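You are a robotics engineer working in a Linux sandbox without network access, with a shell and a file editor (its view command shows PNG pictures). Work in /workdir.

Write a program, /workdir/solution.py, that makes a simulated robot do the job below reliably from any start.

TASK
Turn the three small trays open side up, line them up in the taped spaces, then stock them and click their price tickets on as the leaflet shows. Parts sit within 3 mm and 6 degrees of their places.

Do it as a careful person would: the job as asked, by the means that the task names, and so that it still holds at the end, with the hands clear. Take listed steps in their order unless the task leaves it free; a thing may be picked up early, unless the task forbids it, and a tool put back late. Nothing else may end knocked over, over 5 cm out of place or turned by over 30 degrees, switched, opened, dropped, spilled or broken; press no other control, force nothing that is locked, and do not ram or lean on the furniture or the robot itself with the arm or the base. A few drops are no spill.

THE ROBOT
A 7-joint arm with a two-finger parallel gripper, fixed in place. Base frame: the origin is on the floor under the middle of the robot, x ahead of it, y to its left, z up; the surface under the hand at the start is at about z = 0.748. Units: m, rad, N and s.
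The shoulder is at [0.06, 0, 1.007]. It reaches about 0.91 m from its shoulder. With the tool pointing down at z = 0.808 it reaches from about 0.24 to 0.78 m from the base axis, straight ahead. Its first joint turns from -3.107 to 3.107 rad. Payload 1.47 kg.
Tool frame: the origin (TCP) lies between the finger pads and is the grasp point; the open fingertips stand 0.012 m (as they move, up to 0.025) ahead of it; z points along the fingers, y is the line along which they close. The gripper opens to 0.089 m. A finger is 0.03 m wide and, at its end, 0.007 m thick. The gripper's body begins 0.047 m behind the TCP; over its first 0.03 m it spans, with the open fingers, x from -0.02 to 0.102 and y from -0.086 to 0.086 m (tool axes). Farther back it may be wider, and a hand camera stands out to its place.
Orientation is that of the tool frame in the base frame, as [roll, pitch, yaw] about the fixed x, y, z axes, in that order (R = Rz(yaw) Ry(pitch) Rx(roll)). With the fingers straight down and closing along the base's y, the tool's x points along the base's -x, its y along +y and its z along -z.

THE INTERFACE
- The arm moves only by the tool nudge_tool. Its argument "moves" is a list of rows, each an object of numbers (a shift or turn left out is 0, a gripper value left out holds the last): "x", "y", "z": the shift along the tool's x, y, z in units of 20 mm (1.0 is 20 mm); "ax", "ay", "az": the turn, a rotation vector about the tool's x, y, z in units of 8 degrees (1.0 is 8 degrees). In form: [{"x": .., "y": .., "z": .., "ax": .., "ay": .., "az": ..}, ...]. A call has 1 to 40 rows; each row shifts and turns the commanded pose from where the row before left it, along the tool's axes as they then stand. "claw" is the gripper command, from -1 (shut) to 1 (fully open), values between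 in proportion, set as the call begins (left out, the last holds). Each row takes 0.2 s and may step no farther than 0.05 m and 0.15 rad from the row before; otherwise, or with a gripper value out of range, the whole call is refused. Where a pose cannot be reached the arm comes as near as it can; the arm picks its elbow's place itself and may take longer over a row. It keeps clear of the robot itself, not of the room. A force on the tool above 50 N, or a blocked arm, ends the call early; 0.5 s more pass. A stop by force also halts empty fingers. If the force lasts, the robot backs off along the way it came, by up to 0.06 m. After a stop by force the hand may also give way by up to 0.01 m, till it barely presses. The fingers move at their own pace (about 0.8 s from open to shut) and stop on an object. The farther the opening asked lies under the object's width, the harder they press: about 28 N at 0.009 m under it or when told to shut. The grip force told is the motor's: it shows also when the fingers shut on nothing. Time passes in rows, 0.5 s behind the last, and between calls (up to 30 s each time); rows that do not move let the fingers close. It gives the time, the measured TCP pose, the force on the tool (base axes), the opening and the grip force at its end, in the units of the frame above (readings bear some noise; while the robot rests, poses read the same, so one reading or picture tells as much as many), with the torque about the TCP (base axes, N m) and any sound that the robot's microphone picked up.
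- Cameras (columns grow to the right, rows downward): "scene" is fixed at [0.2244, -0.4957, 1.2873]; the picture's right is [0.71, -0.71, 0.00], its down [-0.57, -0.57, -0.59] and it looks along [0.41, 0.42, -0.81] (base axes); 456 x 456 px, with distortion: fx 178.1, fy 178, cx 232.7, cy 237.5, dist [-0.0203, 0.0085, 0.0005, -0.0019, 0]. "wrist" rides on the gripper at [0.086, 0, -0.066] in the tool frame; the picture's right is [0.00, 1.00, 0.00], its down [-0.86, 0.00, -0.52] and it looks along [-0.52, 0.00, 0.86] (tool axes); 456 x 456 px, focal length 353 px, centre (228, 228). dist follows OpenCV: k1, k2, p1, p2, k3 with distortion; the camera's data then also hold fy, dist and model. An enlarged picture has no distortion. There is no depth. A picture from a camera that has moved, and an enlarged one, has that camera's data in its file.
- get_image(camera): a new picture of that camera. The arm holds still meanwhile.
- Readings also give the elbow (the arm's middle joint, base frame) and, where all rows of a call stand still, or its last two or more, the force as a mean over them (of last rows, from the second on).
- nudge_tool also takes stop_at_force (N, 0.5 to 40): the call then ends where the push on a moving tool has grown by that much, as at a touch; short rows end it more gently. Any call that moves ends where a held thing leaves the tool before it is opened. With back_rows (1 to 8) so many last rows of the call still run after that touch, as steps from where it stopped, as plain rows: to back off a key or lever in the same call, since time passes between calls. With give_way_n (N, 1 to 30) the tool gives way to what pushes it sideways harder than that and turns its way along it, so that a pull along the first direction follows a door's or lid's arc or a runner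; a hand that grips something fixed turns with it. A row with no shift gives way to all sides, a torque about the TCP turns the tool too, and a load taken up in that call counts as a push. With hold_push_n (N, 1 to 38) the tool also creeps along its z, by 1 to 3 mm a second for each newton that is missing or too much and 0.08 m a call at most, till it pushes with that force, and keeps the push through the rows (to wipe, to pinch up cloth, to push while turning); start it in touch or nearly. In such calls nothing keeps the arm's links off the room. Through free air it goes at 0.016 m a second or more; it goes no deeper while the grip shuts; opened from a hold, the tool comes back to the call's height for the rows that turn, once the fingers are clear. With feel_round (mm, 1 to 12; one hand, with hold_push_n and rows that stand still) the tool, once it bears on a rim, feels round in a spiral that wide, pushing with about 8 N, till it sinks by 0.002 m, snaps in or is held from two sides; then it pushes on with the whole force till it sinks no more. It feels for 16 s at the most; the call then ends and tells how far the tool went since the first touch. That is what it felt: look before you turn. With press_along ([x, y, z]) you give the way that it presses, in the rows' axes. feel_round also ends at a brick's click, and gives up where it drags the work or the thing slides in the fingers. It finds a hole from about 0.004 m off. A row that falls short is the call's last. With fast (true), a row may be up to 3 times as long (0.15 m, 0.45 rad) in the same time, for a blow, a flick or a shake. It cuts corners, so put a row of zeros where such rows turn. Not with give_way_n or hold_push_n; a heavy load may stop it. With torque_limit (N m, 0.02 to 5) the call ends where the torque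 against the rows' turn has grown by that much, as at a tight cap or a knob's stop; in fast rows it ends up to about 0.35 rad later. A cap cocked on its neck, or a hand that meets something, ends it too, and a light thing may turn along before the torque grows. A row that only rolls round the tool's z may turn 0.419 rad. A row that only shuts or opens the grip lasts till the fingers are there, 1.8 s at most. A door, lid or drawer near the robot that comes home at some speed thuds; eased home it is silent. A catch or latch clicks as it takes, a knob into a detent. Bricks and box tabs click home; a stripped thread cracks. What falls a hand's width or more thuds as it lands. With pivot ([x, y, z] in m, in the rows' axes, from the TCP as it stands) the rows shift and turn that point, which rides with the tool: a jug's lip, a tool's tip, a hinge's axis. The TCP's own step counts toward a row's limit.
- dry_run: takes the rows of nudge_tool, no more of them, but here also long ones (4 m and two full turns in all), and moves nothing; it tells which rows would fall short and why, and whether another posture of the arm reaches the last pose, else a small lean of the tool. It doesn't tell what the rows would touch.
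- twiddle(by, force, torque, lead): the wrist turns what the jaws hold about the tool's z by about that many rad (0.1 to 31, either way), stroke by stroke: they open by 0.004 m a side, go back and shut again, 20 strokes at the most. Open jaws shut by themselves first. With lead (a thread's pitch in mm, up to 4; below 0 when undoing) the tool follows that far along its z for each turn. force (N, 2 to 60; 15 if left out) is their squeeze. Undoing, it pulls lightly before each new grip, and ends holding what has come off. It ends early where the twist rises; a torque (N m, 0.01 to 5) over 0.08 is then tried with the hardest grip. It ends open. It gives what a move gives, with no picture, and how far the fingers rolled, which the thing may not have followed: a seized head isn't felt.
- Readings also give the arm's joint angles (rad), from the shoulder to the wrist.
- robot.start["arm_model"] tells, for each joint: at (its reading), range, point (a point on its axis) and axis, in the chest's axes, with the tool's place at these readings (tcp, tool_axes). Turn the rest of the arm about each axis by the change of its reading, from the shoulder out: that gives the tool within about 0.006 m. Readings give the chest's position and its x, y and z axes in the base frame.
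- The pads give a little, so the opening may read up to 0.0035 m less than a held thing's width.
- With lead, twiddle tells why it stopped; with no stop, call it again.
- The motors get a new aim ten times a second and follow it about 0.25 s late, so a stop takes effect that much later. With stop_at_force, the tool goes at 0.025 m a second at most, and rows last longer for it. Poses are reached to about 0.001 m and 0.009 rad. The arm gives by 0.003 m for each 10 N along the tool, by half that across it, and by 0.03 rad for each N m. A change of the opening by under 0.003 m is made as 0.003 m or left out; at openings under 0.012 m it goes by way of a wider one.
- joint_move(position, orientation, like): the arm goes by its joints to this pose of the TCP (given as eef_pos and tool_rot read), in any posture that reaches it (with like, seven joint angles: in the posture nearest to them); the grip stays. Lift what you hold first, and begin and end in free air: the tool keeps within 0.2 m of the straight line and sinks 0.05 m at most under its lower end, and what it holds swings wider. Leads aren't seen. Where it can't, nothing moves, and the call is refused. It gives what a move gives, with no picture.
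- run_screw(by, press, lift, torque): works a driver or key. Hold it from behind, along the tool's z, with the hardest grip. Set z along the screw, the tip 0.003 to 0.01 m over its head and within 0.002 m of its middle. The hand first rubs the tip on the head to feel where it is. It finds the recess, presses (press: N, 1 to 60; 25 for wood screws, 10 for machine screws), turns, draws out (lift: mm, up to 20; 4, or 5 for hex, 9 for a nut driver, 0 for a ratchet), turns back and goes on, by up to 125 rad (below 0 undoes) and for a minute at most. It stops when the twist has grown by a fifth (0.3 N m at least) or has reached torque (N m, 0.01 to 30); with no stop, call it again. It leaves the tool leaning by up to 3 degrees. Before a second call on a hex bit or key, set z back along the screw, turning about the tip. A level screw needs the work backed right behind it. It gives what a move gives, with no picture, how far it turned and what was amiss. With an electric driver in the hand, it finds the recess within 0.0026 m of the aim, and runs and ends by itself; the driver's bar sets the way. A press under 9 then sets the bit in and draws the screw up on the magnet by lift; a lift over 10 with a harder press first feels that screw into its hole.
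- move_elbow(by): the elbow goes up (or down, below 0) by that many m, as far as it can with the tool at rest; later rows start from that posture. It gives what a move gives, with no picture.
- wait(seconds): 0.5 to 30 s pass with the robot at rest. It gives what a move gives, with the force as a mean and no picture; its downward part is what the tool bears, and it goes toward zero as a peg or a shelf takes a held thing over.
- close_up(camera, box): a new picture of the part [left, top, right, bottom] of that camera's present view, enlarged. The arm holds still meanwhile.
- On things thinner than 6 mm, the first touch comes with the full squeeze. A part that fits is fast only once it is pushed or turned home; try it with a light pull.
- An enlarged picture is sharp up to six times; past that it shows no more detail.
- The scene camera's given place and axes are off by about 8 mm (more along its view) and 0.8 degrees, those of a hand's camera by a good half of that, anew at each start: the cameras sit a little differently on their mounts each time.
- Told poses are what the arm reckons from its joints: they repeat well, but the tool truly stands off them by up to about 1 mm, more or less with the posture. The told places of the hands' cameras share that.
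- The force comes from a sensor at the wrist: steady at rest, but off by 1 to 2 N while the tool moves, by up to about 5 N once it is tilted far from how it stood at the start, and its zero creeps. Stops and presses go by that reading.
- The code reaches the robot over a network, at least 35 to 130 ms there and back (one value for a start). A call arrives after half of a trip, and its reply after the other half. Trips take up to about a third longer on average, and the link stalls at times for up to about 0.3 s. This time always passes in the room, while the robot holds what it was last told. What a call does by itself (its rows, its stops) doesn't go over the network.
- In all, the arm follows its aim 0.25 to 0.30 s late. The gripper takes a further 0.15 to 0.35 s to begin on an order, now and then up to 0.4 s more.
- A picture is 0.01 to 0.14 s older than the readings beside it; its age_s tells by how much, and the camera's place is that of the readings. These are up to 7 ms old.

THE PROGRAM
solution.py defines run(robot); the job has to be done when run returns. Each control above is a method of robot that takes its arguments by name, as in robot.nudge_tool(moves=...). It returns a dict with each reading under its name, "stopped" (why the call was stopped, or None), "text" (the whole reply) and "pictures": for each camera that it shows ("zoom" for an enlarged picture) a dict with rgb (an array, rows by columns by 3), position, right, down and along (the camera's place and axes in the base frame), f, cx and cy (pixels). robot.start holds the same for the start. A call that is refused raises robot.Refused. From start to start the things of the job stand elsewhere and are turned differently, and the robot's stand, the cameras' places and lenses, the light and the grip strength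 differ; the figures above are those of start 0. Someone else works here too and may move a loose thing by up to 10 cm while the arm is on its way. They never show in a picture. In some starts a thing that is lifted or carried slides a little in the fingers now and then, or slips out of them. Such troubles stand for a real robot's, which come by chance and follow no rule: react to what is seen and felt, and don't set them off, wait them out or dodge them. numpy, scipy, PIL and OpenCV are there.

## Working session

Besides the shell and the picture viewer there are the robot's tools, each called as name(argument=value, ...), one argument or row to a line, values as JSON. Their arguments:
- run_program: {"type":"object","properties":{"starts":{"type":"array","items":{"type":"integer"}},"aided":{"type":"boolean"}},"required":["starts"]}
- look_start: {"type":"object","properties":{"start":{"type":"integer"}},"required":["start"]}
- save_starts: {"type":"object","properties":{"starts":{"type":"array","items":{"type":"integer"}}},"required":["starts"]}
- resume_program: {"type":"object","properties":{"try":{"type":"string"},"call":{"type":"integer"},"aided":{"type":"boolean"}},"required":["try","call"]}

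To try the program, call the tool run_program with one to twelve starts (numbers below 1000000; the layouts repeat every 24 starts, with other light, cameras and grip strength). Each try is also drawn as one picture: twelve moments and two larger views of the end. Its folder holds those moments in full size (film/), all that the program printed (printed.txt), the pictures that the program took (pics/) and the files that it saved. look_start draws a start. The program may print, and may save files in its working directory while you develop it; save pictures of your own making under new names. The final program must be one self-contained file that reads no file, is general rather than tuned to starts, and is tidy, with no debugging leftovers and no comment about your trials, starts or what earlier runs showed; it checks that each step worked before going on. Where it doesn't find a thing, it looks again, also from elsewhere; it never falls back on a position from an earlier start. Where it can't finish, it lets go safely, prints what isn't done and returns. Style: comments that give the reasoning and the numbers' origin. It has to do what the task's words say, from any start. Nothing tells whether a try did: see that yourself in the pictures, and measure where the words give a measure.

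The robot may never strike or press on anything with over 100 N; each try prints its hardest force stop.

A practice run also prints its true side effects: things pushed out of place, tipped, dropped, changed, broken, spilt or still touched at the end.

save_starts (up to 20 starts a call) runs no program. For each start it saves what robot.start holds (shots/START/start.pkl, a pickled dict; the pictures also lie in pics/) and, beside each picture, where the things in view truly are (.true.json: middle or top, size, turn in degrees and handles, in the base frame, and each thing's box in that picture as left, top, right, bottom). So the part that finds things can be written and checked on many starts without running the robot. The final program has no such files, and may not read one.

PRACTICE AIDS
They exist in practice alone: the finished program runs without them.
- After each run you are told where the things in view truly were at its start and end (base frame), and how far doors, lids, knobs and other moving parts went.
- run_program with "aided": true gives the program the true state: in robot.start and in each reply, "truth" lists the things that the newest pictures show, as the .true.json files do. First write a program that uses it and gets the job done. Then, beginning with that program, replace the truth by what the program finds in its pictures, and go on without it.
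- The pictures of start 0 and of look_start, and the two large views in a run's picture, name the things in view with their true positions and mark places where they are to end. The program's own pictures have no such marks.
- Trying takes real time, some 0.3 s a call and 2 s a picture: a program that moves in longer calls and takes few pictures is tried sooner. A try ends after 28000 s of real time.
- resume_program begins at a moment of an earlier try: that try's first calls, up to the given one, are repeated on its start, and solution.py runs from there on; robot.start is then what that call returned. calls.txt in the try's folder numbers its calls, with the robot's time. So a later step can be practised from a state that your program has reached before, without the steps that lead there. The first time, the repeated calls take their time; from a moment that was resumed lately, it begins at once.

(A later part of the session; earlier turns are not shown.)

```bash
cd /workdir && cat src/h_tickets.py src/i_mishaps.py src/z_run.py dev/dbg.py
```

```text
# --------------------------------------------------------------------------------- the tickets

# A lying ticket is taken by its ends and stood up on the bench, then taken by the faces of its
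# card and pressed on the studs. Its label is on the +x side of its body.
SKIM = 0.0015       # how near a fingertip's corner comes to the bench
FINGER_HALF = 0.015


def pressing_grips():
    """By the card's faces, with the fingertips on the foot: they can't slip under the push."""
    return pinch(0, CARD, Z * (FOOT_HEIGHT + 0.0008), X, -Z)


def raising_grips():
    """By the ends, from a slant, so that the hand leans the other way once the ticket stands. One
    corner of the fingertips skims the bench before, the other one after."""
    grips = []
    for tilt in (60, 52, 44, 36, 28):
        turned = turn(-Y * (np.pi / 2 + LYING - tilt * DEG))
        z, edge = turned @ -Z, turned @ X * FINGER_HALF
        height = SKIM + edge[2]
        lying_up = LAID[2, :3]
        x = (SKIM - LAID[2, 3] - lying_up @ (edge + height * Z)) / lying_up[0]
        grips += pinch(abs(tilt - 50) / 16, TICKET_LENGTH, np.array([x, 0, height]), Y, z)
    return grips


def ticket_grips(ticket):
    """Grips for moving a ticket as it is: by its ends, or else across its card or its foot."""
    grips = []
    for tilt in np.arange(-60, 61, 15) * DEG:
        cost, corner = abs(tilt) * 2, FINGER_HALF * abs(np.sin(tilt))
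        z, edge = turn(Y * tilt) @ -Z, turn(Y * tilt) @ X
        if ticket.state == "up":
            grips += pinch(cost + 1, TICKET_LENGTH, Z * (SKIM + corner), Y, z)
            for y in (0, 0.02, -0.02):
                tip = np.array([0, y, FOOT_HEIGHT + SKIM + corner])
                grips += pinch(cost + 50 * abs(y), CARD, tip, X, turn(X * tilt) @ -Z)
            continue
        for shift in (0, 0.008, 0.016, 0.024):
            # Unshifted, the fingertips' lower corner goes under the foot.
            tip = np.array([shift - 0.017 - 0.012 * np.sign(tilt) * edge[0], 0, SKIM + corner])
            grips += pinch(cost + 100 * shift, TICKET_LENGTH, apply(inverse(LAID), tip), Y, z @ LAID[:3, :3])
        for y, over in product((0, 0.02, -0.02), (SKIM, 2 * SKIM)):
            tip = np.array([-CARD / 2 - over - corner, y, FOOT_HEIGHT / 2])
            grips += pinch(cost + 1000 * over + 50 * abs(y), FOOT_HEIGHT, tip, Z, turn(Z * tilt) @ X)
    return grips


def standing_goals(scene, ticket):
    """On a free spot. It may be let go leaning: it falls back on its foot from up to 30 degrees."""
    edge = X * FOOT_WIDTH / 2
    return [Goal(goal.cost + lean / 10, goal.thing, goal.body @ about(edge, Y * lean * DEG))
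            for goal in free_goals(scene, ticket, "up") for lean in (0, 7, 14)]


def studs(scene, colour):
    """The frame of a ticket that is clicked on, with its label to the shopper."""
    return scene.space(colour) @ flat(STUD_X, 0, 0, np.pi)


def see_ticket(scene, colour):
    """Finds a ticket and examines it, which tells how it lies or which way it faces."""
    def known():
        return max(scene.all("ticket", colour), key=lambda ticket: ticket.quality, default=None)

    if not scene.search(colour, known, scene.arm.tool[:3, 3]):
        raise Trouble(f"the {colour} ticket isn't to be found")
    place = known().place
    scene.look(place, 0.28)
    ticket = known() and scene.examine(colour, known().place, known())
    if not ticket or ticket.kind != "ticket":
        scene.look(place, 0.45)
        raise Trouble(f"the {colour} ticket isn't where it was")
    scene.things = [thing for thing in scene.things if thing not in scene.all("ticket", colour)] + [ticket]
    return ticket


def stand_ticket(scene, ticket):
    """Stands a ticket where it can be taken by its faces. If one move can't do that, it is first
    laid where and how the hand can stand it up."""
    can_press, can_raise = (can_take(scene, grips, ticket) for grips in (pressing_grips(), raising_grips()))
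    if ticket.state == "up":
        move = plan_move(scene, ticket, ticket_grips(ticket), free_goals(scene, ticket, "up"), can_press)
    else:
        move = (plan_move(scene, ticket, raising_grips(), standing_goals(scene, ticket), can_press)
                or plan_move(scene, ticket, ticket_grips(ticket), free_goals(scene, ticket, "lying"), can_raise))
    carry(scene, move) if move else free_up(scene, ticket)


def push_on(arm, seat, free):
    """Pushes the held ticket down, 4 N harder with each step, until it snaps (at about 22 N). The
    aim yields to side forces, so the studs' chamfers lead it. Gives whether it is on the studs:
    there it sinks to 1.2 mm over its seat, while on top of them it stays at 7 mm."""
    for _ in range(20):
        push, entered = arm.force - free, (arm.tool - seat)[2, 3] < 0.0035
        LOG('press', (arm.tool - seat)[:3, 3] * 1e3, arm.force, arm.heard)
        if push[2] > (33 if entered else 10):
            break
        last = arm.heard == "snap"
        arm.slide(shifted(arm.aim, push * (1.2e-4, 1.2e-4, 0) - 0.0015 * Z), pressing=True)
        if last:
            break
    return entered


def click(scene, move):
    """Presses the held ticket on its studs, and tries it with a pull of 4 to 8 N (it comes off at
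    17 N). Its place in the hand is less sure along the card than across."""
    arm, seat = scene.arm, move.put.path[-1]
    arm.slide(move.put.path[2])
    for along, across in ((0, 0), (2, 0), (-2, 0), (0, 2), (0, -2), (4, 0), (-4, 0)):
        above = shifted(seat @ pose((along / 1000, across / 1000, 0)), (STUD_HEIGHT + 0.003) * Z)
        if arm.slide(above, step=0.005, stop_at_force=6):
            raise Trouble(f"the {move.thing} has slid in the fingers")
        free = arm.force
        arm.slide(shifted(above, -0.005 * Z), step=0.002, stop_at_force=8)
        if push_on(arm, seat, free):
            break
        arm.slide(shifted(arm.tool, 0.004 * Z), pressing=True)
    else:
        raise Trouble(f"the {move.thing} doesn't find its studs")
    seated = arm.tool
    arm.slide(seated, shifted(seated, 0.003 * Z), step=0.005, pressing=True)
    LOG('pull', (seated - seat)[:3, 3] * 1e3, (arm.tool - seated)[:3, 3] * 1e3, arm.force, arm.heard)
    if (arm.tool - seated)[2, 3] > 0.001:
        raise Trouble(f"the {move.thing} hasn't clicked on")
    arm.slide(seated)
    let_go(scene, move)
    scene.clicked.add(move.thing.colour)


def fit_ticket(scene, colour):
    seat = studs(scene, colour)
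    for _ in range(10):
        clear_up(scene)
        ticket = see_ticket(scene, colour)
        if ticket.state == "askew":
            continue
        if (colour in scene.clicked and ticket.state == "up" and near(ticket.frame, seat, 0.003, 3)
                and ticket.frame[:3, 0] @ seat[:3, 0] > 0):
            return
        scene.clicked.discard(colour)
        seated = replace(ticket, state="up", frame=seat)
        if any(thing.solid.spacing(seated.solid) < 0.02 for thing in scene.loose(ticket)):
            make_room(scene, seated.solid, 0.02, ticket)
            continue
        move = ticket.state == "up" and plan_move(scene, ticket, pressing_grips(), [Goal(0, seated, seat)])
        if move:
            carry(scene, move, click)
        else:
            stand_ticket(scene, ticket)
    raise Trouble(f"the {colour} ticket doesn't come on its studs")




# ------------------------------------------- things that are out of reach, in the way or askew

def any_grips(thing):
    """Grips from all sides, for a thing that lies anyhow."""
    if thing.kind == "carton":
        return [grip for quarters in range(4)
                for grip in carton_grips(thing, range(-90, 91, 15), (0, 0.03, -0.03), quarters)]
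    grips = []
    for angle, depth in product(np.arange(0, 360, 20) * DEG, (0.010, 0.003)):
        cost, across, along = 200 * (0.010 - depth), turn(Y * angle) @ Z, turn(X * angle) @ Z
        for height in (0.005, 0.025, 0.042):
            grips += pinch(cost, TICKET_LENGTH, Z * height + depth * across, Y, across)
        for y in (0, 0.025, -0.025):
            for width, height in ((CARD, 0.038), (FOOT_WIDTH, FOOT_HEIGHT / 2)):
                grips += pinch(cost, width, np.array([0, y, height]) + depth * along, X, along)
    return grips


def set_aside(scene, thing, wanted=lambda goal: True):
    """A move that takes a thing to a free spot as it is, or None. One that is askew is let go
    just over the bench, and falls as it will."""
    if thing.state != "askew":
        grips = carton_grips(thing) if thing.kind == "carton" else ticket_grips(thing)
        move = plan_move(scene, thing, grips, free_goals(scene, thing, thing.state), wanted)
        if move:
            return move
    middle, goals = apply(thing.body, thing.middle), []
    middle[2] = np.vstack(thing.parts())[:, 2].min()
    for over in (0.001, 0.008, 0.016):
        goals += [replace(goal, cost=goal.cost + 200 * over)
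                  for goal in free_goals(scene, thing, "askew", shifted(thing.body, over * Z - middle))]
    return plan_move(scene, thing, any_grips(thing), goals, wanted)


def make_room(scene, solid, gap, *but):
    """Sets the nearest loose thing that is within `gap` of a solid down on a free spot."""
    for thing in sorted(scene.loose(*but), key=lambda thing: thing.solid.spacing(solid, gap)):
        if thing.solid.spacing(solid, gap) < gap:
            move = set_aside(scene, thing, lambda goal: goal.thing.solid.spacing(solid, 1) > gap + 0.02)
            if move:
                return carry(scene, move)
    raise Trouble("there is no room for the hand")


def press_and_slide(arm, start, end, force):
    """Presses the fingertips on what is at `start`, and takes it along by their friction."""
    arm.slide(shifted(start, 0.015 * Z))
    if arm.slide(shifted(start, 0.003 * Z), step=0.003, stop_at_force=5):
        raise Trouble("the fingers met something too early")
    depth, free = 0.0, arm.force[2]
    for _ in range(4):      # the arm gives by 0.3 mm for each newton
        depth += min(0.003, 0.0003 * (1.6 * force - arm.force[2] + free))
        arm.slide(shifted(start, -depth * Z), step=0.003)
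        LOG('pressed', depth * 1e3, (arm.tool - start)[:3, 3] * 1e3, arm.force)
        if arm.force[2] - free > force:
            break
    else:
        raise Trouble("the fingers found nothing to press on")
    arm.slide(shifted(end, -depth * Z), step=0.012)
    LOG('dragged', (arm.tool - end)[:3, 3] * 1e3, arm.force)
    arm.slide(shifted(end, 0.07 * Z))


def drag(scene, thing):
    """Slides a thing to where it is nearer or has more room. Gives whether there was a way."""
    arm, gap, others = scene.arm, 0.014, scene.walls + scene.solids(thing)
    if thing.state == "askew":
        return False
    raised = others + scene.plate_body if thing.place[2] < scene.plate[2, 3] - 0.005 else others

    def awkward(solid):
        radius = np.linalg.norm((solid.frames[0, :3, 3] - arm.model.shoulder)[:2])
        return 30 * max(0, abs(radius - 0.5) - 0.2) + 60 * (0.025 - solid.spacing(raised, 0.025))

    # The fingers press on a carton's top, on a lying ticket's card, or on a standing one's foot.
    if thing.kind == "carton":
        spots = [(x, y, CARTON[thing.colour][2]) for x in (0, 0.03, -0.03) for y in (0, 0.010, -0.010)]
    else:
        spots = [(-CARD / 2, y, z) for y in (0, 0.02, -0.02) for z in (0.028, 0.040)] * (thing.state == "lying")
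    trials, outward = [], scene.outward(thing.place)
    for azimuth, length in product(np.arange(0, 360, 30) * DEG, (0.03, 0.05, 0.08)):
        way = length * heading(yaw_of(thing.frame) + azimuth)
        swept = thing.solid.moved([pose(part * way) for part in (0.25, 0.5, 0.75, 1)])
        gain = awkward(thing.solid) - awkward(thing.solid.moved(pose(way))) - 5 * length
        level = all(scene.floor(point + way) == scene.floor(thing.place) for point in np.vstack(thing.parts()))
        if gain > 0.2 and level and swept.spacing(raised) > min(0.004, thing.solid.spacing(raised)):
            for spot, lean in product(spots, (0, 15, 30, 40, 50)):
                # A carton that is pulled across tips, unless the fingers press on its rear side.
                across = np.sin(azimuth) * (thing.kind == "carton")
                cost = lean / 60 + 15 * np.hypot(*spot[:2]) + abs(across) + 60 * across * spot[1] - gain
                trials.append((cost + scene.whim(), apply(thing.body, spot), way, lean * DEG))
    for _, spot, way, lean in sorted(trials, key=lambda trial: trial[0]):
        z = leaned(-Z, outward, -lean)
        lower = np.cross(heading(outward + np.pi / 2), z) * FINGER_HALF * (lean > 0)    # their lower edge
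        start = tool_pose(spot - lower - z * fingertip(gap), -heading(outward + np.pi / 2), z)
        end = shifted(start, way)
        path = [shifted(start, 0.07 * Z), start, shifted(start, way / 2), end, shifted(end, 0.07 * Z)]
        postures = scene.posture_for(path, hand(gap), scene.obstacles(thing), 0.002)
        if postures is not None and hand(gap).moved(start).spacing(thing.solid) > -0.002:
            LOG('DRAG', str(thing), 'way', way * 1e3, 'lean', lean / DEG, 'spot', apply(inverse(thing.body), spot) * 1e3)
            scene.travel(path[0], postures[0])
            arm.grip(gap)
            scene.renew(thing, replace(thing, frame=shifted(thing.frame, way), new=True))
            press_and_slide(arm, start, end, 3)
            scene.look(thing.place + way, 0.35)
            return True
    return False


def free_up(scene, thing):
    """For a thing that can't be moved as wanted: gets it, or else a neighbour, out of the way."""
    if not drag(scene, thing):
        make_room(scene, thing.solid, 0.04, thing)


def right_up(scene, thing):
    """Takes a thing that is askew to a free spot. A carton is stood up there, or, if the hand
    can't turn it so far, on its end, from where it can be taken by any two sides."""
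    move = None
    if thing.kind == "carton":
        grips, length = any_grips(thing), CARTON[thing.colour][0]
        ends = [pose(Z * length / 2, turn(Y * side * np.pi / 2)) @ pose(-thing.middle) for side in (1, -1)]
        can_lay = can_take(scene, carton_grips(thing, (-45, 45), (0.03, -0.03)), thing)
        move = (plan_move(scene, thing, grips, free_goals(scene, thing, "up"))
                or plan_move(scene, thing, grips, [goal for lie in ends for goal in free_goals(scene, thing, "askew", lie)], can_lay))
    move = move or set_aside(scene, thing)
    carry(scene, move) if move else free_up(scene, thing)


def clear_up(scene):
    """Finds what has slipped, and rights all that lies askew, from the top down."""
    lost, scene.taken = scene.taken, None
    if lost:
        scene.search(lost.colour, lambda: lost.kind not in scene.missing(lost.colour), scene.arm.tool[:3, 3])
    for _ in range(6):
        scene.make_sure([thing for thing in scene.loose() if thing.new])
        askew = [thing for thing in scene.loose() if thing.state == "askew"]
        if not askew:
            return
        right_up(scene, max(askew, key=lambda thing: apply(thing.body, thing.middle)[2]))
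    raise Trouble("something stays askew")
# ------------------------------------------------------------------------------------- the job

TRIES = 10


def steps(scene):
    """The job's steps in their order: what each is to do, and the function that does it. The outer
    trays make room first, and the middle one is turned first."""
    listed = [("find the plate", scene.get_bearings), ("look over the bench", scene.survey)]
    for words, step, colours in (
            ("slide the tray for the {} cartons to where it is turned", stage_tray, ("green", "blue", "yellow")),
            ("turn the tray for the {} cartons", turn_tray, ("yellow", "green", "blue")),
            ("line up the tray for the {} cartons", line_up_tray, SPACES),
            ("stock the {} cartons", stock_tray, SPACES),
            ("click the {} ticket on", fit_ticket, SPACES),
            ("check the {} cartons and their tray", partial(stock_tray, allowed=0.0022), SPACES)):
        listed += [(words.format(colour), partial(step, scene, colour)) for colour in colours]
    return listed


def attempt(scene, words, step):
    for _ in range(TRIES):
        try:
            LOG('STEP', words)
            step()
            scene.failures = 0
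            return True
        except Trouble as trouble:
            print(f"Trying to {words}: {trouble}.")
            scene.failures += 1
            scene.back_off()
    return False


def run(robot):
    scene = Scene(Arm(robot))
    left = steps(scene)
    while left and attempt(scene, *left[0]):
        left.pop(0)
    print("Not done: " + "; ".join(words for words, _ in left) + "." if left else "All done.")
# development only
import pickle, time, sys, traceback
np.set_printoptions(precision=1, suppress=True, linewidth=200)
T0=time.process_time()
STATE={}
LOGF=open('log.txt','w')
TRACE=open('trace.txt','w')
_print=print
def print(*a,**k):
    _print(*a,**k)
    if 'file' not in k: LOG('PRINT',*a)
def LOG(*a):
    print(f'[{STATE.get("n",0)} t{STATE.get("t",0):.0f} cpu{time.process_time()-T0:.0f}]',*[round(float(x),2) if isinstance(x,(float,np.floating)) else x for x in a],flush=True,file=LOGF)
SHOTS=False
def DBG(scene,tag,half=50):
    a=scene.arm
    LOG(tag,'tool',a.tool[:3,3]*1e3,'err',(a.tool-a.aim)[:3,3]*1e3,'F',a.force,'gap',a.gap*1e3)
    if SHOTS:
        p=SCENECAM; d=a.tool[:3,3]-p['position']; u=p['cx']+p['f']*(d@p['right'])/(d@p['along']); v=p['cy']+p['f']*(d@p['down'])/(d@p['along'])
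        u=int(np.clip(u,half,456-half)); v=int(np.clip(v,half,456-half))
        z=a.robot.close_up(camera='scene',box=[u-half,v-half,u+half,v+half])['pictures']['zoom']
        cv2.imwrite(f'd{STATE["n"]:04d}_{tag}.jpg',z['rgb'][...,::-1])
SCENECAM={}
class Spy:
    def __init__(s,r):
        s.r=r; s.start=r.start; s.Refused=r.Refused
        if 'scene' in r.start.get('pictures',{}): SCENECAM.update({k:np.array(v) for k,v in r.start['pictures']['scene'].items() if k in ('position','right','down','along','f','cx','cy')})
    def __getattr__(s,name):
        f=getattr(s.r,name)
        def g(**k):
            STATE['n']=STATE.get('n',0)+1
            r=f(**k); STATE['t']=r.get('time_s',STATE.get('t',0))
            if 'eef_pos' in r and name not in ('get_image','close_up','dry_run'): TRACE.write(f"{STATE['n']} t{STATE['t']:.1f} {name[:5]} {np.array(r['eef_pos'])*1e3} F{np.array(r['wrist_force'])} gap {r['finger_gap']*1e3:.1f} {r['finger_force']} q{np.array(r['joint angles'])} {len(k.get('moves',[]))} {(r.get('stopped') or '')[:60]}\n"); TRACE.flush()
            if name=='dry_run' and 'every row' not in r['text']: LOG('DRY',r['text'][:300])
            if r.get('stopped') and 'as much as was asked' not in r['stopped']: LOG('STOPPED',name,r['stopped'][:160])
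            snd=[k for k in r if 'sound' in k or 'heard' in k]
            if snd: LOG('SOUND',[r[k] for k in snd])
            return r
        return g
def overlay(v,things,k=2):
    im=cv2.resize(np.clip(v.rgb*(0.6+0.4*v.clear[...,None]),0,255).astype('u1'),None,fx=k,fy=k,interpolation=cv2.INTER_CUBIC)
    for t in things:
        u=v.project(t.place)
        if (t.place-v.eye)@v.frame[:3,2]<0.05 or np.abs(u-228).max()>330: continue
        for w in v.project(t.outline(v)[0])*k: cv2.circle(im,(int(w[0]),int(w[1])),1,(255,0,0),-1)
        u=u*k; cv2.putText(im,f'{t.kind[:2]}{t.state[0]}{t.quality:.2f}',(int(u[0])-25,int(u[1])),0,.5,(255,0,255),2)
        if t.state=='lying': cv2.line(im,tuple(map(int,u)),tuple(map(int,v.project(t.place+0.03*t.frame[:3,0])*k)),(0,0,0),2)
    return im
_notice=Scene.notice
def notice(self,view):
    before=pickle.dumps([(t.kind,t.colour,t.state,t.frame,t.quality) for t in self.things])
    _notice(self,view)
    cv2.imwrite(f'n{STATE["n"]:04d}.jpg',overlay(view,self.things)[...,::-1],[cv2.IMWRITE_JPEG_QUALITY,80])
    pickle.dump(dict(before=before,things=pack(self.things),plate=self.plate,leaflet=self.leaflet,gain=self.gain,mount=self.mount,tool=self.arm.tool,gap=self.arm.gap,q=self.arm.posture),open(f'n{STATE["n"]:04d}.pkl','wb'))
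Scene.notice=notice
def restore(robot,d):
    scene=Scene(Arm(Spy(robot))); scene.plate,scene.leaflet,scene.gain,scene.mount=d['plate'],d['leaflet'],d['gain'],d['mount']
    scene.surveyed=True; scene.furnish(scene.plate); scene.things=[Thing(*t) for t in d['things']]
    return scene
def SHOW(scene,view,things,tag):
    if isinstance(view,list):
        ims=[]
        for v in view:
            u,w=np.clip(v.project(apply(things[0].body,things[0].middle)),100,356).astype(int)*2; ims.append(overlay(v,things)[w-200:w+200,u-200:u+200])
        im=np.hstack(ims)
    else: im=overlay(view,things)
    cv2.imwrite(f's{STATE["n"]:04d}_{tag}.jpg',im[...,::-1],[cv2.IMWRITE_JPEG_QUALITY,85])
def KEEP(scene,views,colour,place,guess):
    if len(views)>3:
        pickle.dump(dict(views=[dict(rgb=np.uint8(np.clip(v.rgb/scene.gain+.5,0,255)),position=v.told[:3,3],right=v.told[:3,0],down=v.told[:3,1],along=v.told[:3,2],f=v.focal,cx=v.centre[0],cy=v.centre[1],screen=(v.screen.frames,v.screen.halves)) for v in views],colour=colour,place=place,guess=guess and pack([guess])[0],
         things=pack(scene.things),plate=scene.plate,leaflet=scene.leaflet,gain=scene.gain,mount=scene.mount,tool=scene.arm.tool,q=scene.arm.posture),open(f'e{STATE["n"]:04d}.pkl','wb'))
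def pack(T): return [(t.kind,t.colour,t.state,t.frame,t.quality,t.new) for t in T]
_run=run
def run(robot): _run(Spy(robot))
def go_on(robot,d,first,clicked=()):
    scene=restore(robot,d); scene.clicked=set(clicked); left=steps(scene)
    while not left[0][0].startswith(first): left.pop(0)
    while left and attempt(scene,*left[0]): left.pop(0)
    print('LEFT',[w for w,_ in left])
```

```bash
cd /workdir && sed -n 300,330p src/b_vision.py; cat src/f_trays.py; cat dev/lib.py
```

```text
    for degrees in range(0, 360 if thing.state == "lying" else 180, step):
        parts = replace(thing, frame=flat(*thing.place, degrees * DEG)).parts()
        inside = view.draw(parts, (2 * half,) * 2, origin + slack * shrink, shrink)
        around = cv2.dilate(inside, band) - inside
        if hollow:
            inside -= cv2.erode(inside, band)
        kernel = np.float32(inside / max(inside.sum(), 1) - around / max(around.sum(), 1))
        _, top, _, at = cv2.minMaxLoc(cv2.matchTemplate(window, kernel, cv2.TM_CCORR))
        place = view.on_level(middle + (np.array(at) - slack) * shrink, (thing.place + rise)[2])
        best[degrees] = (top, replace(thing, frame=flat(*(place - rise), degrees * DEG)))
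    first = max(best, key=lambda d: best[d][0])
    return [best[d] for d in (first, (first + 180) % 360) if d in best]


def cover(thing, view, others):
    """Of the thing's outline, filled: the share that the picture can show, and the share of that
    which has the thing's colour."""
    inside = view.draw(thing.parts())
    whole = sum(cv2.contourArea(cv2.convexHull(np.float32(view.project(part))))
                for part in [np.vstack(thing.parts())])
    at = thing.outline(view)[0]
    visible = inside * view.clear
    if not len(at) or visible.sum() < 20:
        return 0.0, 0.0
    share = min(1, visible.sum() / (0.9 * whole)) - others.hides(view.eye, at + 0.002 * Z).mean()
    return share, (view.patches[thing.colour] * visible).sum() / visible.sum()


def identify(colour, place, reach, views, evidence, others):
    """The carton or ticket that best explains a patch of colour in the first view, or None."""
    trials = [trial for kind, state in (("carton", "up"), ("ticket", "lying"), ("ticket", "up"))
# ----------------------------------------------------------------------------------- the trays

# An upturned tray stands on its handles, so its long rims are 14 mm off the plate. One finger goes
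# under the far rim and levers it up while the studs hold the near rim; the other finger then shuts
# on the wall, and the hand swings the tray over.
STAGE_X = STUD_X + 0.094            # the tray's middle for that: its rim 9 mm from the studs
RIM_DEPTH = 0.022                   # how far the fingers reach over the rim
# The tray's angle, the hand's pitch (degrees), and how far the finger has been pushed in.
LEVER = ((5, 50, 0.002), (10, 48, 0.004), (15, 46, 0.008), (22, 43, 0.016), (30, 39, 0.022),
         (40, 34, 0.025), (50, 30, 0.025))
# The hand then shuts in steps: its opening, and how much nearer the rim comes as the tray rears up.
SHUT = ((0.062, 0.010), (0.036, 0.020))
WALL = 0.004                        # the opening that is shut on the wall, rim and all
# As steep as leaves the upper finger 4 mm over the tray: the hand then clears the cartons behind.
HOOK_PITCH, HOOK_HEIGHT = 51, 0.0078


def see_tray(scene, colour):
    """Looks at the tray of that space from above. If it doesn't show well there, it is sought
    from three sides, and then looked at where it is."""
    tray = scene.all("tray", colour)[0]
    for distance in (0.38, 0.46):
        views = [scene.view(tray.place + 0.01 * X, 0.33)]
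        found = refine(tray, views, reaches=(0.003, 0.0015, 0.001))
        if found.quality < 0.85:
            found = find_tray(views, tray.place, 0.1)
        if not found or found.quality < 0.8:
            views += [scene.view(tray.place, distance, leaned(Z, side * DEG, 15 * DEG)) for side in (90, 200, 340)]
            found = find_tray(views, tray.place, 0.12)
        if found:
            moved = apart(found.frame, tray.frame)
            tray = scene.renew(tray, replace(found, colour=colour, frame=facing(found.frame, scene.plate)))
            LOG('seen', colour, tray.state, (inverse(scene.space(colour)) @ tray.frame)[:3, 3] * 1e3, wrap(yaw_of(tray.frame) - yaw_of(scene.plate), np.pi) / DEG, tray.quality, len(views), np.arccos(tray.frame[2, 2]) / DEG)
            if moved < 0.04:
                break
    if not found:
        raise Trouble(f"the tray of the {colour} space isn't to be seen")
    scene.notice(views[0])
    return tray


def approach(scene, plans, *but):
    """A plan is a path for the tool, and the hand's opening at each of its poses. Takes the hand
    to the start of the first plan that is clear, and gives its path. If loose things are in the
    way of all, one of them is set aside."""
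    blocked = None
    for path, gaps in plans:
        swept = sum((hand(gap).moved(T) for T, gap in zip(path, gaps)), Solid())
        postures = scene.postures_along(path)
        if postures is not None and swept.spacing(scene.obstacles(*but, *scene.loose())) > 0.001:
            if swept.spacing(scene.obstacles(*but)) > 0.001:
                scene.travel(path[0], postures[0])
                scene.arm.grip(gaps[0])
                return path
            blocked = blocked or swept
    if blocked:
        make_room(scene, blocked, 0.002)
    raise Trouble("something was in the hand's way" if blocked else "the tray can't be reached")


def hanging(scene, tray):
    """The end (1 or -1) of an upturned tray whose handle has dropped off the plate, or 0."""
    return next((end for end in (1, -1)
                 if apply(tray.frame, Y * end * TRAY_RIM[1])[2] < scene.plate[2, 3] - 0.006), 0)


def lift_handle(scene, tray, end):
    """Gets a dropped handle back on the plate. The fingertips press the tray's end against the
    plate's, and take it up by their friction; at the top it slides in."""
    arm, gap, plans = scene.arm, 0.040, []
    inward = -end * unit(tray.frame[:3, 1] * (1, 1, 0))
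    along = np.cross(inward, Z)
    wall = apply(tray.frame, (0, end * 0.1050, TRAY_HEIGHT - 0.024))      # halfway up
    for lean, side in product((0, 10 * DEG, 20 * DEG), (1, -1)):      # leaning, it reaches farther
        upright = tool_pose(wall - inward * FINGER_HALF + Z * fingertip(gap), side * along, -Z)
        start = shifted(about(wall, -along * lean) @ upright, -0.008 * inward)
        plans.append(([shifted(start, 0.08 * Z), start, shifted(start, 0.09 * inward + 0.02 * Z)],
                      [gap] * 3))
    _, start, _ = approach(scene, plans, *scene.all("tray"))
    if arm.slide(start, step=0.005, stop_at_force=5):
        raise Trouble("the fingers met something beside the tray")
    caught = arm.slide(shifted(start, 0.09 * inward), step=0.002, stop_at_force=4)
    DBG(scene, 'against')
    if caught:
        # The wall leans by 14 degrees; going up at 20 keeps the pressure on.
        top = shifted(arm.tool, 0.022 * Z + 0.009 * inward)
        arm.slide(shifted(arm.tool, 0.001 * inward), top, step=0.002, pressing=True)
        DBG(scene, 'up')
        arm.slide(shifted(top, 0.03 * inward), step=0.003, stop_at_force=6)
        DBG(scene, 'in')
    x, y, _ = tray.place + (arm.tool - start)[:3, 3] - 0.008 * inward
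    scene.renew(tray, replace(tray, frame=flat(x, y, scene.plate[2, 3], yaw_of(tray.frame))))
    arm.slide(shifted(arm.tool, 0.07 * Z - 0.01 * inward))


def drag_tray(scene, tray, goal):
    """Presses both open fingertips on an upturned tray and slides it. They hold better on the
    plastic than the tray does on the plate, but creep, so the slide is quick and a little long."""
    way, angle = (goal - tray.frame)[:3, 3], wrap(yaw_of(goal) - yaw_of(tray.frame))
    more = 0.06 * angle + np.clip(angle, -1.5 * DEG, 1.5 * DEG)
    beyond, plans = shifted(goal, 0.03 * way) @ spun(Z * more), []
    for side in (1, -1):
        touch = tool_pose(Z * (TRAY_HEIGHT + fingertip(OPEN)), -side * Y, -Z)
        start, end = tray.frame @ touch, beyond @ touch
        plans.append(([shifted(start, 0.07 * Z), start, end, shifted(end, 0.07 * Z)], [OPEN] * 4))
    _, start, end, _ = approach(scene, plans, *scene.all("tray"))
    scene.renew(tray, replace(tray, frame=goal))
    press_and_slide(scene.arm, start, end, 6)


def at_rim(frame, point, pitch, gap, camera, depth=0.0):
    """The tool pointing back over a tray and down by `pitch` degrees, with the lower pad's face
    on a point (in the tray's frame) and its tip `depth` past it."""
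    z = -np.cos(pitch * DEG) * X - np.sin(pitch * DEG) * Z
    up = np.cross(Y, z)
    return frame @ tool_pose(point + up * gap / 2 - z * (fingertip(gap) - depth), camera * up, z)


def raised_rim(degrees):
    """The far rim of an upturned tray at that angle. The tray first tips over the ends of its
    handles, 22 mm from its middle, and from 14 degrees on over the near rim."""
    half, lean = TRAY_RIM[0], turn(-Y * degrees * DEG)
    if degrees < 14:
        return lean @ (half + 0.022, 0, HANDLE) - 0.022 * X
    return lean @ (2 * half, 0, 0) - (half + 0.0015) * X


def flip_plan(start, goal, aside, camera):
    """The hand's way for turning a tray over, taking its rim at `aside` from the middle."""
    start, goal = start @ pose(aside * Y), goal @ pose(aside * Y)
    tip = np.array([TRAY_RIM[0] + 0.004, 0, HOOK_HEIGHT])
    path = [at_rim(start, tip + by, HOOK_PITCH + steeper, OPEN, camera)
            for by, steeper in ((0.08 * Z, 8), (0, 0), (-0.011 * X, 0))]
    for angle, pitch, push in LEVER:
        rim = raised_rim(angle) - push * X
        path.append(at_rim(start, rim, pitch, OPEN, camera, 0.011))
    gaps = [OPEN] * len(path) + [gap for gap, _ in SHUT] + [WALL] * 7
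    path += [at_rim(start, rim - nearer * X, pitch, gap, camera, 0.011) for gap, nearer in SHUT]
    lifted = shifted(path[-1], 0.032 * Z - 0.005 * start[:3, 0])
    over = shifted(lifted, 0.01 * Z) @ spun(X * camera * 20 * DEG)
    # The tray hangs nearly level when the hand is 8 degrees past upright.
    down = at_rim(goal, np.array([-0.075, 0, 0.047]), 98, WALL, camera, RIM_DEPTH)
    return path + [lifted, *between(over, shifted(down, 0.10 * Z), 5), down], gaps


def flip_tray(scene, tray, goal):
    """Where the rim's middle is too far off, it is taken nearer by, but still opposite the studs."""
    arm = scene.arm
    plans = [flip_plan(tray.frame, goal, aside, camera)
             for aside, camera in product((0, -0.02 * np.sign(tray.place[1])), (1, -1))]
    _, hook, under, *lever, half_shut, shut, lifted, over, _, _, _, above, down = approach(scene, plans, tray)
    arm.slide(shifted(hook, 0.012 * Z), step=0.02)
    if arm.slide(hook, step=0.003, stop_at_force=6) and apart(arm.tool, hook) > 0.003:
        raise Trouble("the finger met something beside the tray")
    arm.slide(under, step=0.003)
    arm.slide(*lever, step=0.006)
    DBG(scene, 'levered')
    for (gap, _), T in zip(SHUT, (half_shut, shut)):
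        arm.slide(T, step=0.005, claw=arm.claw(gap))
    arm.grip(0)
    # The tray is jammed till it has been lifted. As it snaps flat between the pads, the robot may
    # take it for lost and stop; the opening tells whether it is.
    with suppress(Trouble):
        arm.slide(lifted, step=0.004)
    arm.slide(lifted, step=0.004)
    DBG(scene, 'lifted')
    if not holds(arm, WALL + 0.001):
        raise Trouble("the tray's wall isn't between the fingers")
    arm.slide(over, above, step=0.012)
    DBG(scene, 'above')
    arm.slide(shifted(down, 0.018 * Z), step=0.015)
    arm.slide(shifted(down, -0.004 * Z), step=0.002, stop_at_force=3)
    DBG(scene, 'down')
    arm.grip(0.016)
    scene.renew(tray, replace(tray, state="up", frame=goal))
    arm.slide(arm.aim @ pose(-0.07 * Z), step=0.015)


def shift_tray(scene, tray, goal):
    """Pinches a long wall of an upright tray and slides it. An empty one that stands far off is
    lifted, as the studs or the plate's edge may be in its way."""
    arm, opening, plans = scene.arm, 0.018, []
    empty = not any(scene.tray_at(thing.place) is tray for thing in scene.loose())
    lift = 0.035 * Z * (empty and not near(tray.frame, goal, 0.025, 20))
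    for y, half, camera in product((0, 0.03, -0.03), (spun(Z * np.pi), np.eye(4)), (1, -1)):
        wall = at_rim(half, np.array([-0.0778, y, 0.047]), 90 + TRAY_LEAN / DEG, WALL, camera, RIM_DEPTH)
        start, end = tray.frame @ wall, goal @ wall
        plans.append(([start @ pose(-0.07 * Z), start, shifted(start, lift), shifted(end, lift), end,
                       end @ pose(-0.07 * Z)], [opening] * 6))
    _, start, *way, end, away = approach(scene, plans, tray)
    arm.slide(start @ pose(-0.032 * Z))
    if arm.slide(start, step=0.004, stop_at_force=4):
        raise Trouble("the fingers met something at the tray's wall")
    arm.grip(0)
    DBG(scene, 'pinched')
    if not arm.holding:
        arm.grip(opening)
        raise Trouble("the fingers missed the tray's wall")
    if arm.slide(*way if lift.any() else (), end, step=0.003, stop_at_force=12):
        raise Trouble("the tray is caught on something")
    DBG(scene, 'shifted')
    arm.grip(opening)
    scene.renew(tray, replace(tray, frame=goal))
    arm.slide(away, step=0.015)


def stage(scene, colour):
    """Where an upturned tray is turned over; the outer ones stand 10 mm aside to make room."""
    return scene.space(colour) @ pose((STAGE_X, 0.010 * SPACES[colour], 0))


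def stage_tray(scene, colour):
    for degrees in (3, 3, 3, 5, 5, 5):
        tray = see_tray(scene, colour)
        if tray.state == "up" or near(tray.frame, stage(scene, colour), 0.0013 * degrees, degrees):
            return tray
        if hanging(scene, tray):
            lift_handle(scene, tray, hanging(scene, tray))
        else:
            drag_tray(scene, tray, stage(scene, colour))
    raise Trouble("the tray doesn't slide to where it is to be turned")


def turn_tray(scene, colour):
    for _ in range(3):
        tray = stage_tray(scene, colour)
        if tray.state == "up":
            return
        flip_tray(scene, tray, scene.space(colour))
    raise Trouble("the tray doesn't turn over")


def line_up_tray(scene, colour, allowed=0.0016):
    """The tray has to be within 3 mm, and pictures are true to about half a millimetre."""
    for allowed in (allowed, allowed, 0.0022, 0.0024, 0.0024):
        tray = see_tray(scene, colour)
        if tray.state == "down":
            turn_tray(scene, colour)
        elif near(tray.frame, scene.space(colour), allowed, 1.2):
            return
        else:
            shift_tray(scene, tray, scene.space(colour))
    raise Trouble("the tray doesn't come to its space")

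import glob,pickle,time,sys
for f in sorted(glob.glob('/workdir/src/*.py')): exec(compile(open(f).read(),f,'exec'))
np.set_printoptions(precision=2,suppress=True,linewidth=200)
CAL=pickle.load(open('/workdir/data/cal.pkl','rb'))
def loadv(s,t='t',cal=True):
    log,st=pickle.load(open(f'/workdir/data/{t}{s}.pkl','rb')); x,g=CAL[s]; V=[]
    if not cal: g=white_balance(log[1:4])
    for p in log: V.append(View(p,fingers(OPEN).moved(pose(p['p'],p['R'])),g,x[:6]*cal))
    return V,flat(x[6],x[7],x[9],x[8]),st
def overlay(v,things,k=2):
    im=cv2.resize(np.clip(v.rgb*(0.5+0.5*v.clear[...,None]),0,255).astype('u1'),None,fx=k,fy=k,interpolation=cv2.INTER_CUBIC)
    for t in things:
        if v.pixel(t.place)<=0.05/v.focal: continue
        for u in v.project(t.outline(v)[0])*k: cv2.circle(im,(int(u[0]),int(u[1])),1,(255,0,0),-1)
        u=v.project(t.place)*k; cv2.putText(im,f'{t.kind[0]}{t.state[0]}{t.quality:.2f}',(int(u[0])-25,int(u[1])),0,.5,(255,0,255),2)
        if t.state=='lying': cv2.line(im,tuple(map(int,u)),tuple(map(int,v.project(t.place+0.03*t.frame[:3,0])*k)),(0,0,0),2)
    return im
def show(ims,cols,f='/workdir/tmp/a.png'):
    ims=list(ims)
    while len(ims)%cols: ims.append(ims[0]*0)
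    cv2.imwrite(f,np.vstack([np.hstack(ims[i:i+cols]) for i in range(0,len(ims),cols)])[...,::-1])

class FakeRobot:
    class Refused(Exception): pass
    def __init__(s,st): s.start=st
def offline(s):
    V,pl,st=loadv(s); p2,m,L=pickle.load(open('/workdir/data/cal2.pkl','rb'))[s]
    sc=Scene(Arm(FakeRobot(st))); sc.plate=p2; sc.leaflet=L; sc.mount=m; sc.furnish(p2)
    for v in V: v.remount(m)
    return sc,V
def pack(T): return [(t.kind,t.colour,t.state,t.frame,t.quality) for t in T]
def loaded(s):
    sc,V=offline(s); sc.things=[Thing(*t) for t in pickle.load(open('/workdir/data/things.pkl','rb'))[s]]; return sc
import json,os

def runscene(pk):
    d=pickle.load(open(pk,'rb')); st=pickle.load(open('/workdir/shots/0/start.pkl','rb'))
    sc=Scene(Arm(FakeRobot(st))); sc.plate,sc.leaflet,sc.gain,sc.mount=d['plate'],d['leaflet'],d['gain'],d['mount']
    sc.furnish(sc.plate); sc.things=[Thing(*t) for t in d['things']]; sc.d=d; sc.arm.tool=sc.arm.aim=d['tool']; sc.arm.posture=d['q']; return sc
def runview(sc,png,gap=OPEN):
    j=json.load(open(png[:-4]+'.json')); p={k:np.array(j[k]) for k in ('position','right','down','along','f','cx','cy')}; p['rgb']=cv2.imread(png)[...,::-1]
    up=-p['down']; z=np.cos(CAMERA_TILT)*p['along']+np.sin(CAMERA_TILT)*up; T=tool_pose(p['position'],p['right'],z)@pose(-CAMERA)
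    return View(p,fingers(gap).moved(T),sc.gain,sc.mount)
import glob,json
def picof(pk):
    """the wrist picture that belongs to a notice pickle"""
    d=pickle.load(open(pk,'rb')); eye=apply(d['tool'],CAMERA); run=os.path.dirname(pk); n=int(pk[-8:-4])
    fs=sorted(glob.glob(run+'/pics/*_wrist.json'),key=lambda f:int(os.path.basename(f).split('_')[0]))[1:]
    ns=[int(l.split()[0]) for l in open(run+'/calls.txt') if 'get_image' in l][-len(fs):]
    c=[(np.linalg.norm(np.array(json.load(open(f))['position'])-eye),f,k) for f,k in zip(fs,ns)]
    c=[(abs(k-n),f) for e,f,k in c if e<min(x[0] for x in c)+1e-3]
    return min(c)[1][:-5]+'.png'
def LOG(*a): pass
def SHOW(*a): pass
def KEEP(*a): pass
def DBG(*a): pass
```

```bash
cd /workdir && cat dev/x24.py dev/x27.py; ls runs | tail -20; ls runs/054_start0 | head -50
```

```text
# test harness: lets things fall on the way
_travel=Scene.travel
DROPS={'n':0}
def travel(self,T,posture,load=None):
    a=self.arm
    if 'rng' not in DROPS: DROPS['rng']=np.random.default_rng(int(abs(a.robot.start['joint angles'][0])*1e4+abs(a.robot.start['pictures']['wrist']['rgb'].sum())%1000)+SEED)
    rng=DROPS['rng']
    if STATE.get('t',0)>3000: raise SystemExit
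    if load and self.taken:
        kind=self.taken.kind; goal=apply(inverse(self.plate),T[:3,3])
        if goal[0]<0.09 and abs(goal[1])<0.4 and DROPS.get(kind,0)<3 and rng.random()<(0.35 if kind=='carton' else 0.6):
            stops=next(self.routes(a.posture,posture,hand(round(a.gap,3))+load,straight=True),None)
            if stops is not None:
                qs=np.vstack([np.linspace(p,q,5)[1:] for p,q in zip([a.posture]+stops,stops)]); poses=a.model.forward(qs)[0]
                x=apply(inverse(self.plate),poses[:,:3,3])[:,0]; ok=np.nonzero(x<0.15)[0]
                i=rng.choice(ok); way=list(poses[3:i:4])+[poses[i]]
                if a.can_slide(way):
                    a.slide(*way); DROPS[kind]=DROPS.get(kind,0)+1
                    LOG('INJECT',str(self.taken),apply(inverse(self.plate),a.tool[:3,3])*1e3)
                    a.grip(min(OPEN,a.gap+0.02)); raise Trouble('injected drop')
    return _travel(self,T,posture,load)
Scene.travel=travel
_run2=run
def run(robot):
    try: _run2(robot)
    except SystemExit: print('time is up')
SEED=0
# data: tickets let fall on cartons of their own colour
def shots(scene,place,angles):
    out=[]; yaw=yaw_of(scene.plate)
    for tilt,az in [(0,0)]+[(t,a) for t in angles for a in (0,90,180,270)]:
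        try: scene.go_look(place,0.28,leaned(Z,yaw+az*DEG,tilt*DEG))
        except Trouble: continue
        r=scene.arm.robot.get_image(camera='wrist'); p=dict(r['pictures']['wrist'])
        p={k:p[k] for k in ('position','right','down','along','f','cx','cy','rgb')}
        p['rgb']=cv2.imencode('.png',p['rgb'])[1]; p['tool']=scene.arm.tool; p['tag']=(tilt,az); p['truth']=r.get('truth'); out.append(p)
    return out
def save(scene,name,**k):
    pickle.dump(dict(things=pack(scene.things),plate=scene.plate,leaflet=scene.leaflet,gain=scene.gain,mount=scene.mount,tool=scene.arm.tool,q=scene.arm.posture,**k),open(name,'wb'))
def sample_drop(scene,colour,rng,k):
    a=scene.arm
    for _ in range(6):
        clear_up(scene); t=see_ticket(scene,colour)
        if t.state=='askew': continue
        goals=[]
        for _ in range(12):
            tilt=rng.choice([0,0,0,25,45,-45])*DEG
            f=scene.space(colour)@flat(rng.uniform(-.06,.06),rng.uniform(-.09,.09),rng.uniform(0.072,0.09),rng.uniform(0,2*np.pi))@spun(Y*tilt)
            goals.append(Goal(len(goals)*2.0,replace(t,state='askew',frame=f),f))
        m=t.state=='up' and plan_move(scene,t,pressing_grips(),goals)
        if not m: stand_ticket(scene,t); continue
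        take(scene,m); bring(scene,m); a.slide(m.put.path[-1],step=0.015); a.grip(0.03); a.slide(m.put.path[0]); scene.taken=None
        V=shots(scene,scene.space(colour)[:3,3]+0.04*Z,(30,48))
        save(scene,f'k{colour}{k}.pkl',views=V,colour=colour,drop=m.goal.body); LOG('SAMPLE',colour,k)
        L=[x for p in V for x in p['truth'] or [] if 'ticket' in str(x)]
        key=lambda x,w: next(v for kk,v in x.items() if w in kk)
        x=min(L,key=lambda x:np.linalg.norm(np.array(key(x,'middle'))-m.goal.body[:3,3])); LOG('TRUTH',x)
        mid=np.array(key(x,'middle')); yaw=key(x,'turn')*DEG-np.pi/2; top=scene.plate[2,3]+TRAY_FLOOR+CARTON[colour][2]
        if abs(mid[2]-top-0.0245)<0.002: body=flat(*mid[:2],top,yaw)
        else: return False
        if k==1: return False
        t=scene.renew(None,Thing('ticket',colour,'askew',body,1)); m=plan_move(scene,t,pressing_grips(),[g for g in free_goals(scene,replace(t,state='up'),'up')])
        old=cover; globals()['cover']=lambda *a:(0,0)
        try: carry(scene,m)
        finally: globals()['cover']=old
        return True
def run(robot):
    scene=Scene(Arm(Spy(robot))); left=steps(scene); rng=np.random.default_rng(int(robot.start['pictures']['wrist']['rgb'].sum())%100000)
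    while not left[0][0].startswith('click'):
        if not attempt(scene,*left.pop(0)): return
    for colour in SPACES:
        save(scene,f'k{colour}n.pkl',views=shots(scene,scene.space(colour)[:3,3]+0.04*Z,(30,48)),colour=colour)
    for colour in SPACES:
        for k in (0,1):
            again=False
            for _ in range(3):
                try: again=sample_drop(scene,colour,rng,k); break
                except Trouble as e: LOG('TROUBLE',e); scene.back_off()
                except Exception as e: LOG('ERROR',traceback.format_exc()); break
            if not again or STATE['t']>2200: break
        if STATE['t']>2200: break
051_start19
051_start3
051_start6
051_start7
051_start8
051_start9
052_start10
053_start10
054_start0
054_start10
054_start13
054_start14
054_start15
054_start17
054_start19
054_start2
054_start3
054_start4
054_start5
054_start9
calls.txt
film
film.png
kblue0.pkl
kbluen.pkl
kgreen0.pkl
kgreenn.pkl
kyellow0.pkl
kyellown.pkl
log.txt
n0032.jpg
n0032.pkl
n0034.jpg
n0034.pkl
n0036.jpg
n0036.pkl
n0038.jpg
n0038.pkl
n0040.jpg
n0040.pkl
n0042.jpg
n0042.pkl
n0045.jpg
n0045.pkl
n0055.jpg
n0055.pkl
n0057.jpg
n0057.pkl
n0066.jpg
n0066.pkl
n0068.jpg
n0068.pkl
n0078.jpg
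n0078.pkl
n0080.jpg
n0080.pkl
n0098.jpg
n0098.pkl
n0100.jpg
n0100.pkl
n0118.jpg
n0118.pkl
n0120.jpg
n0120.pkl
n0138.jpg
n0138.pkl
n0141.jpg
n0141.pkl
n0154.jpg
n0154.pkl
```

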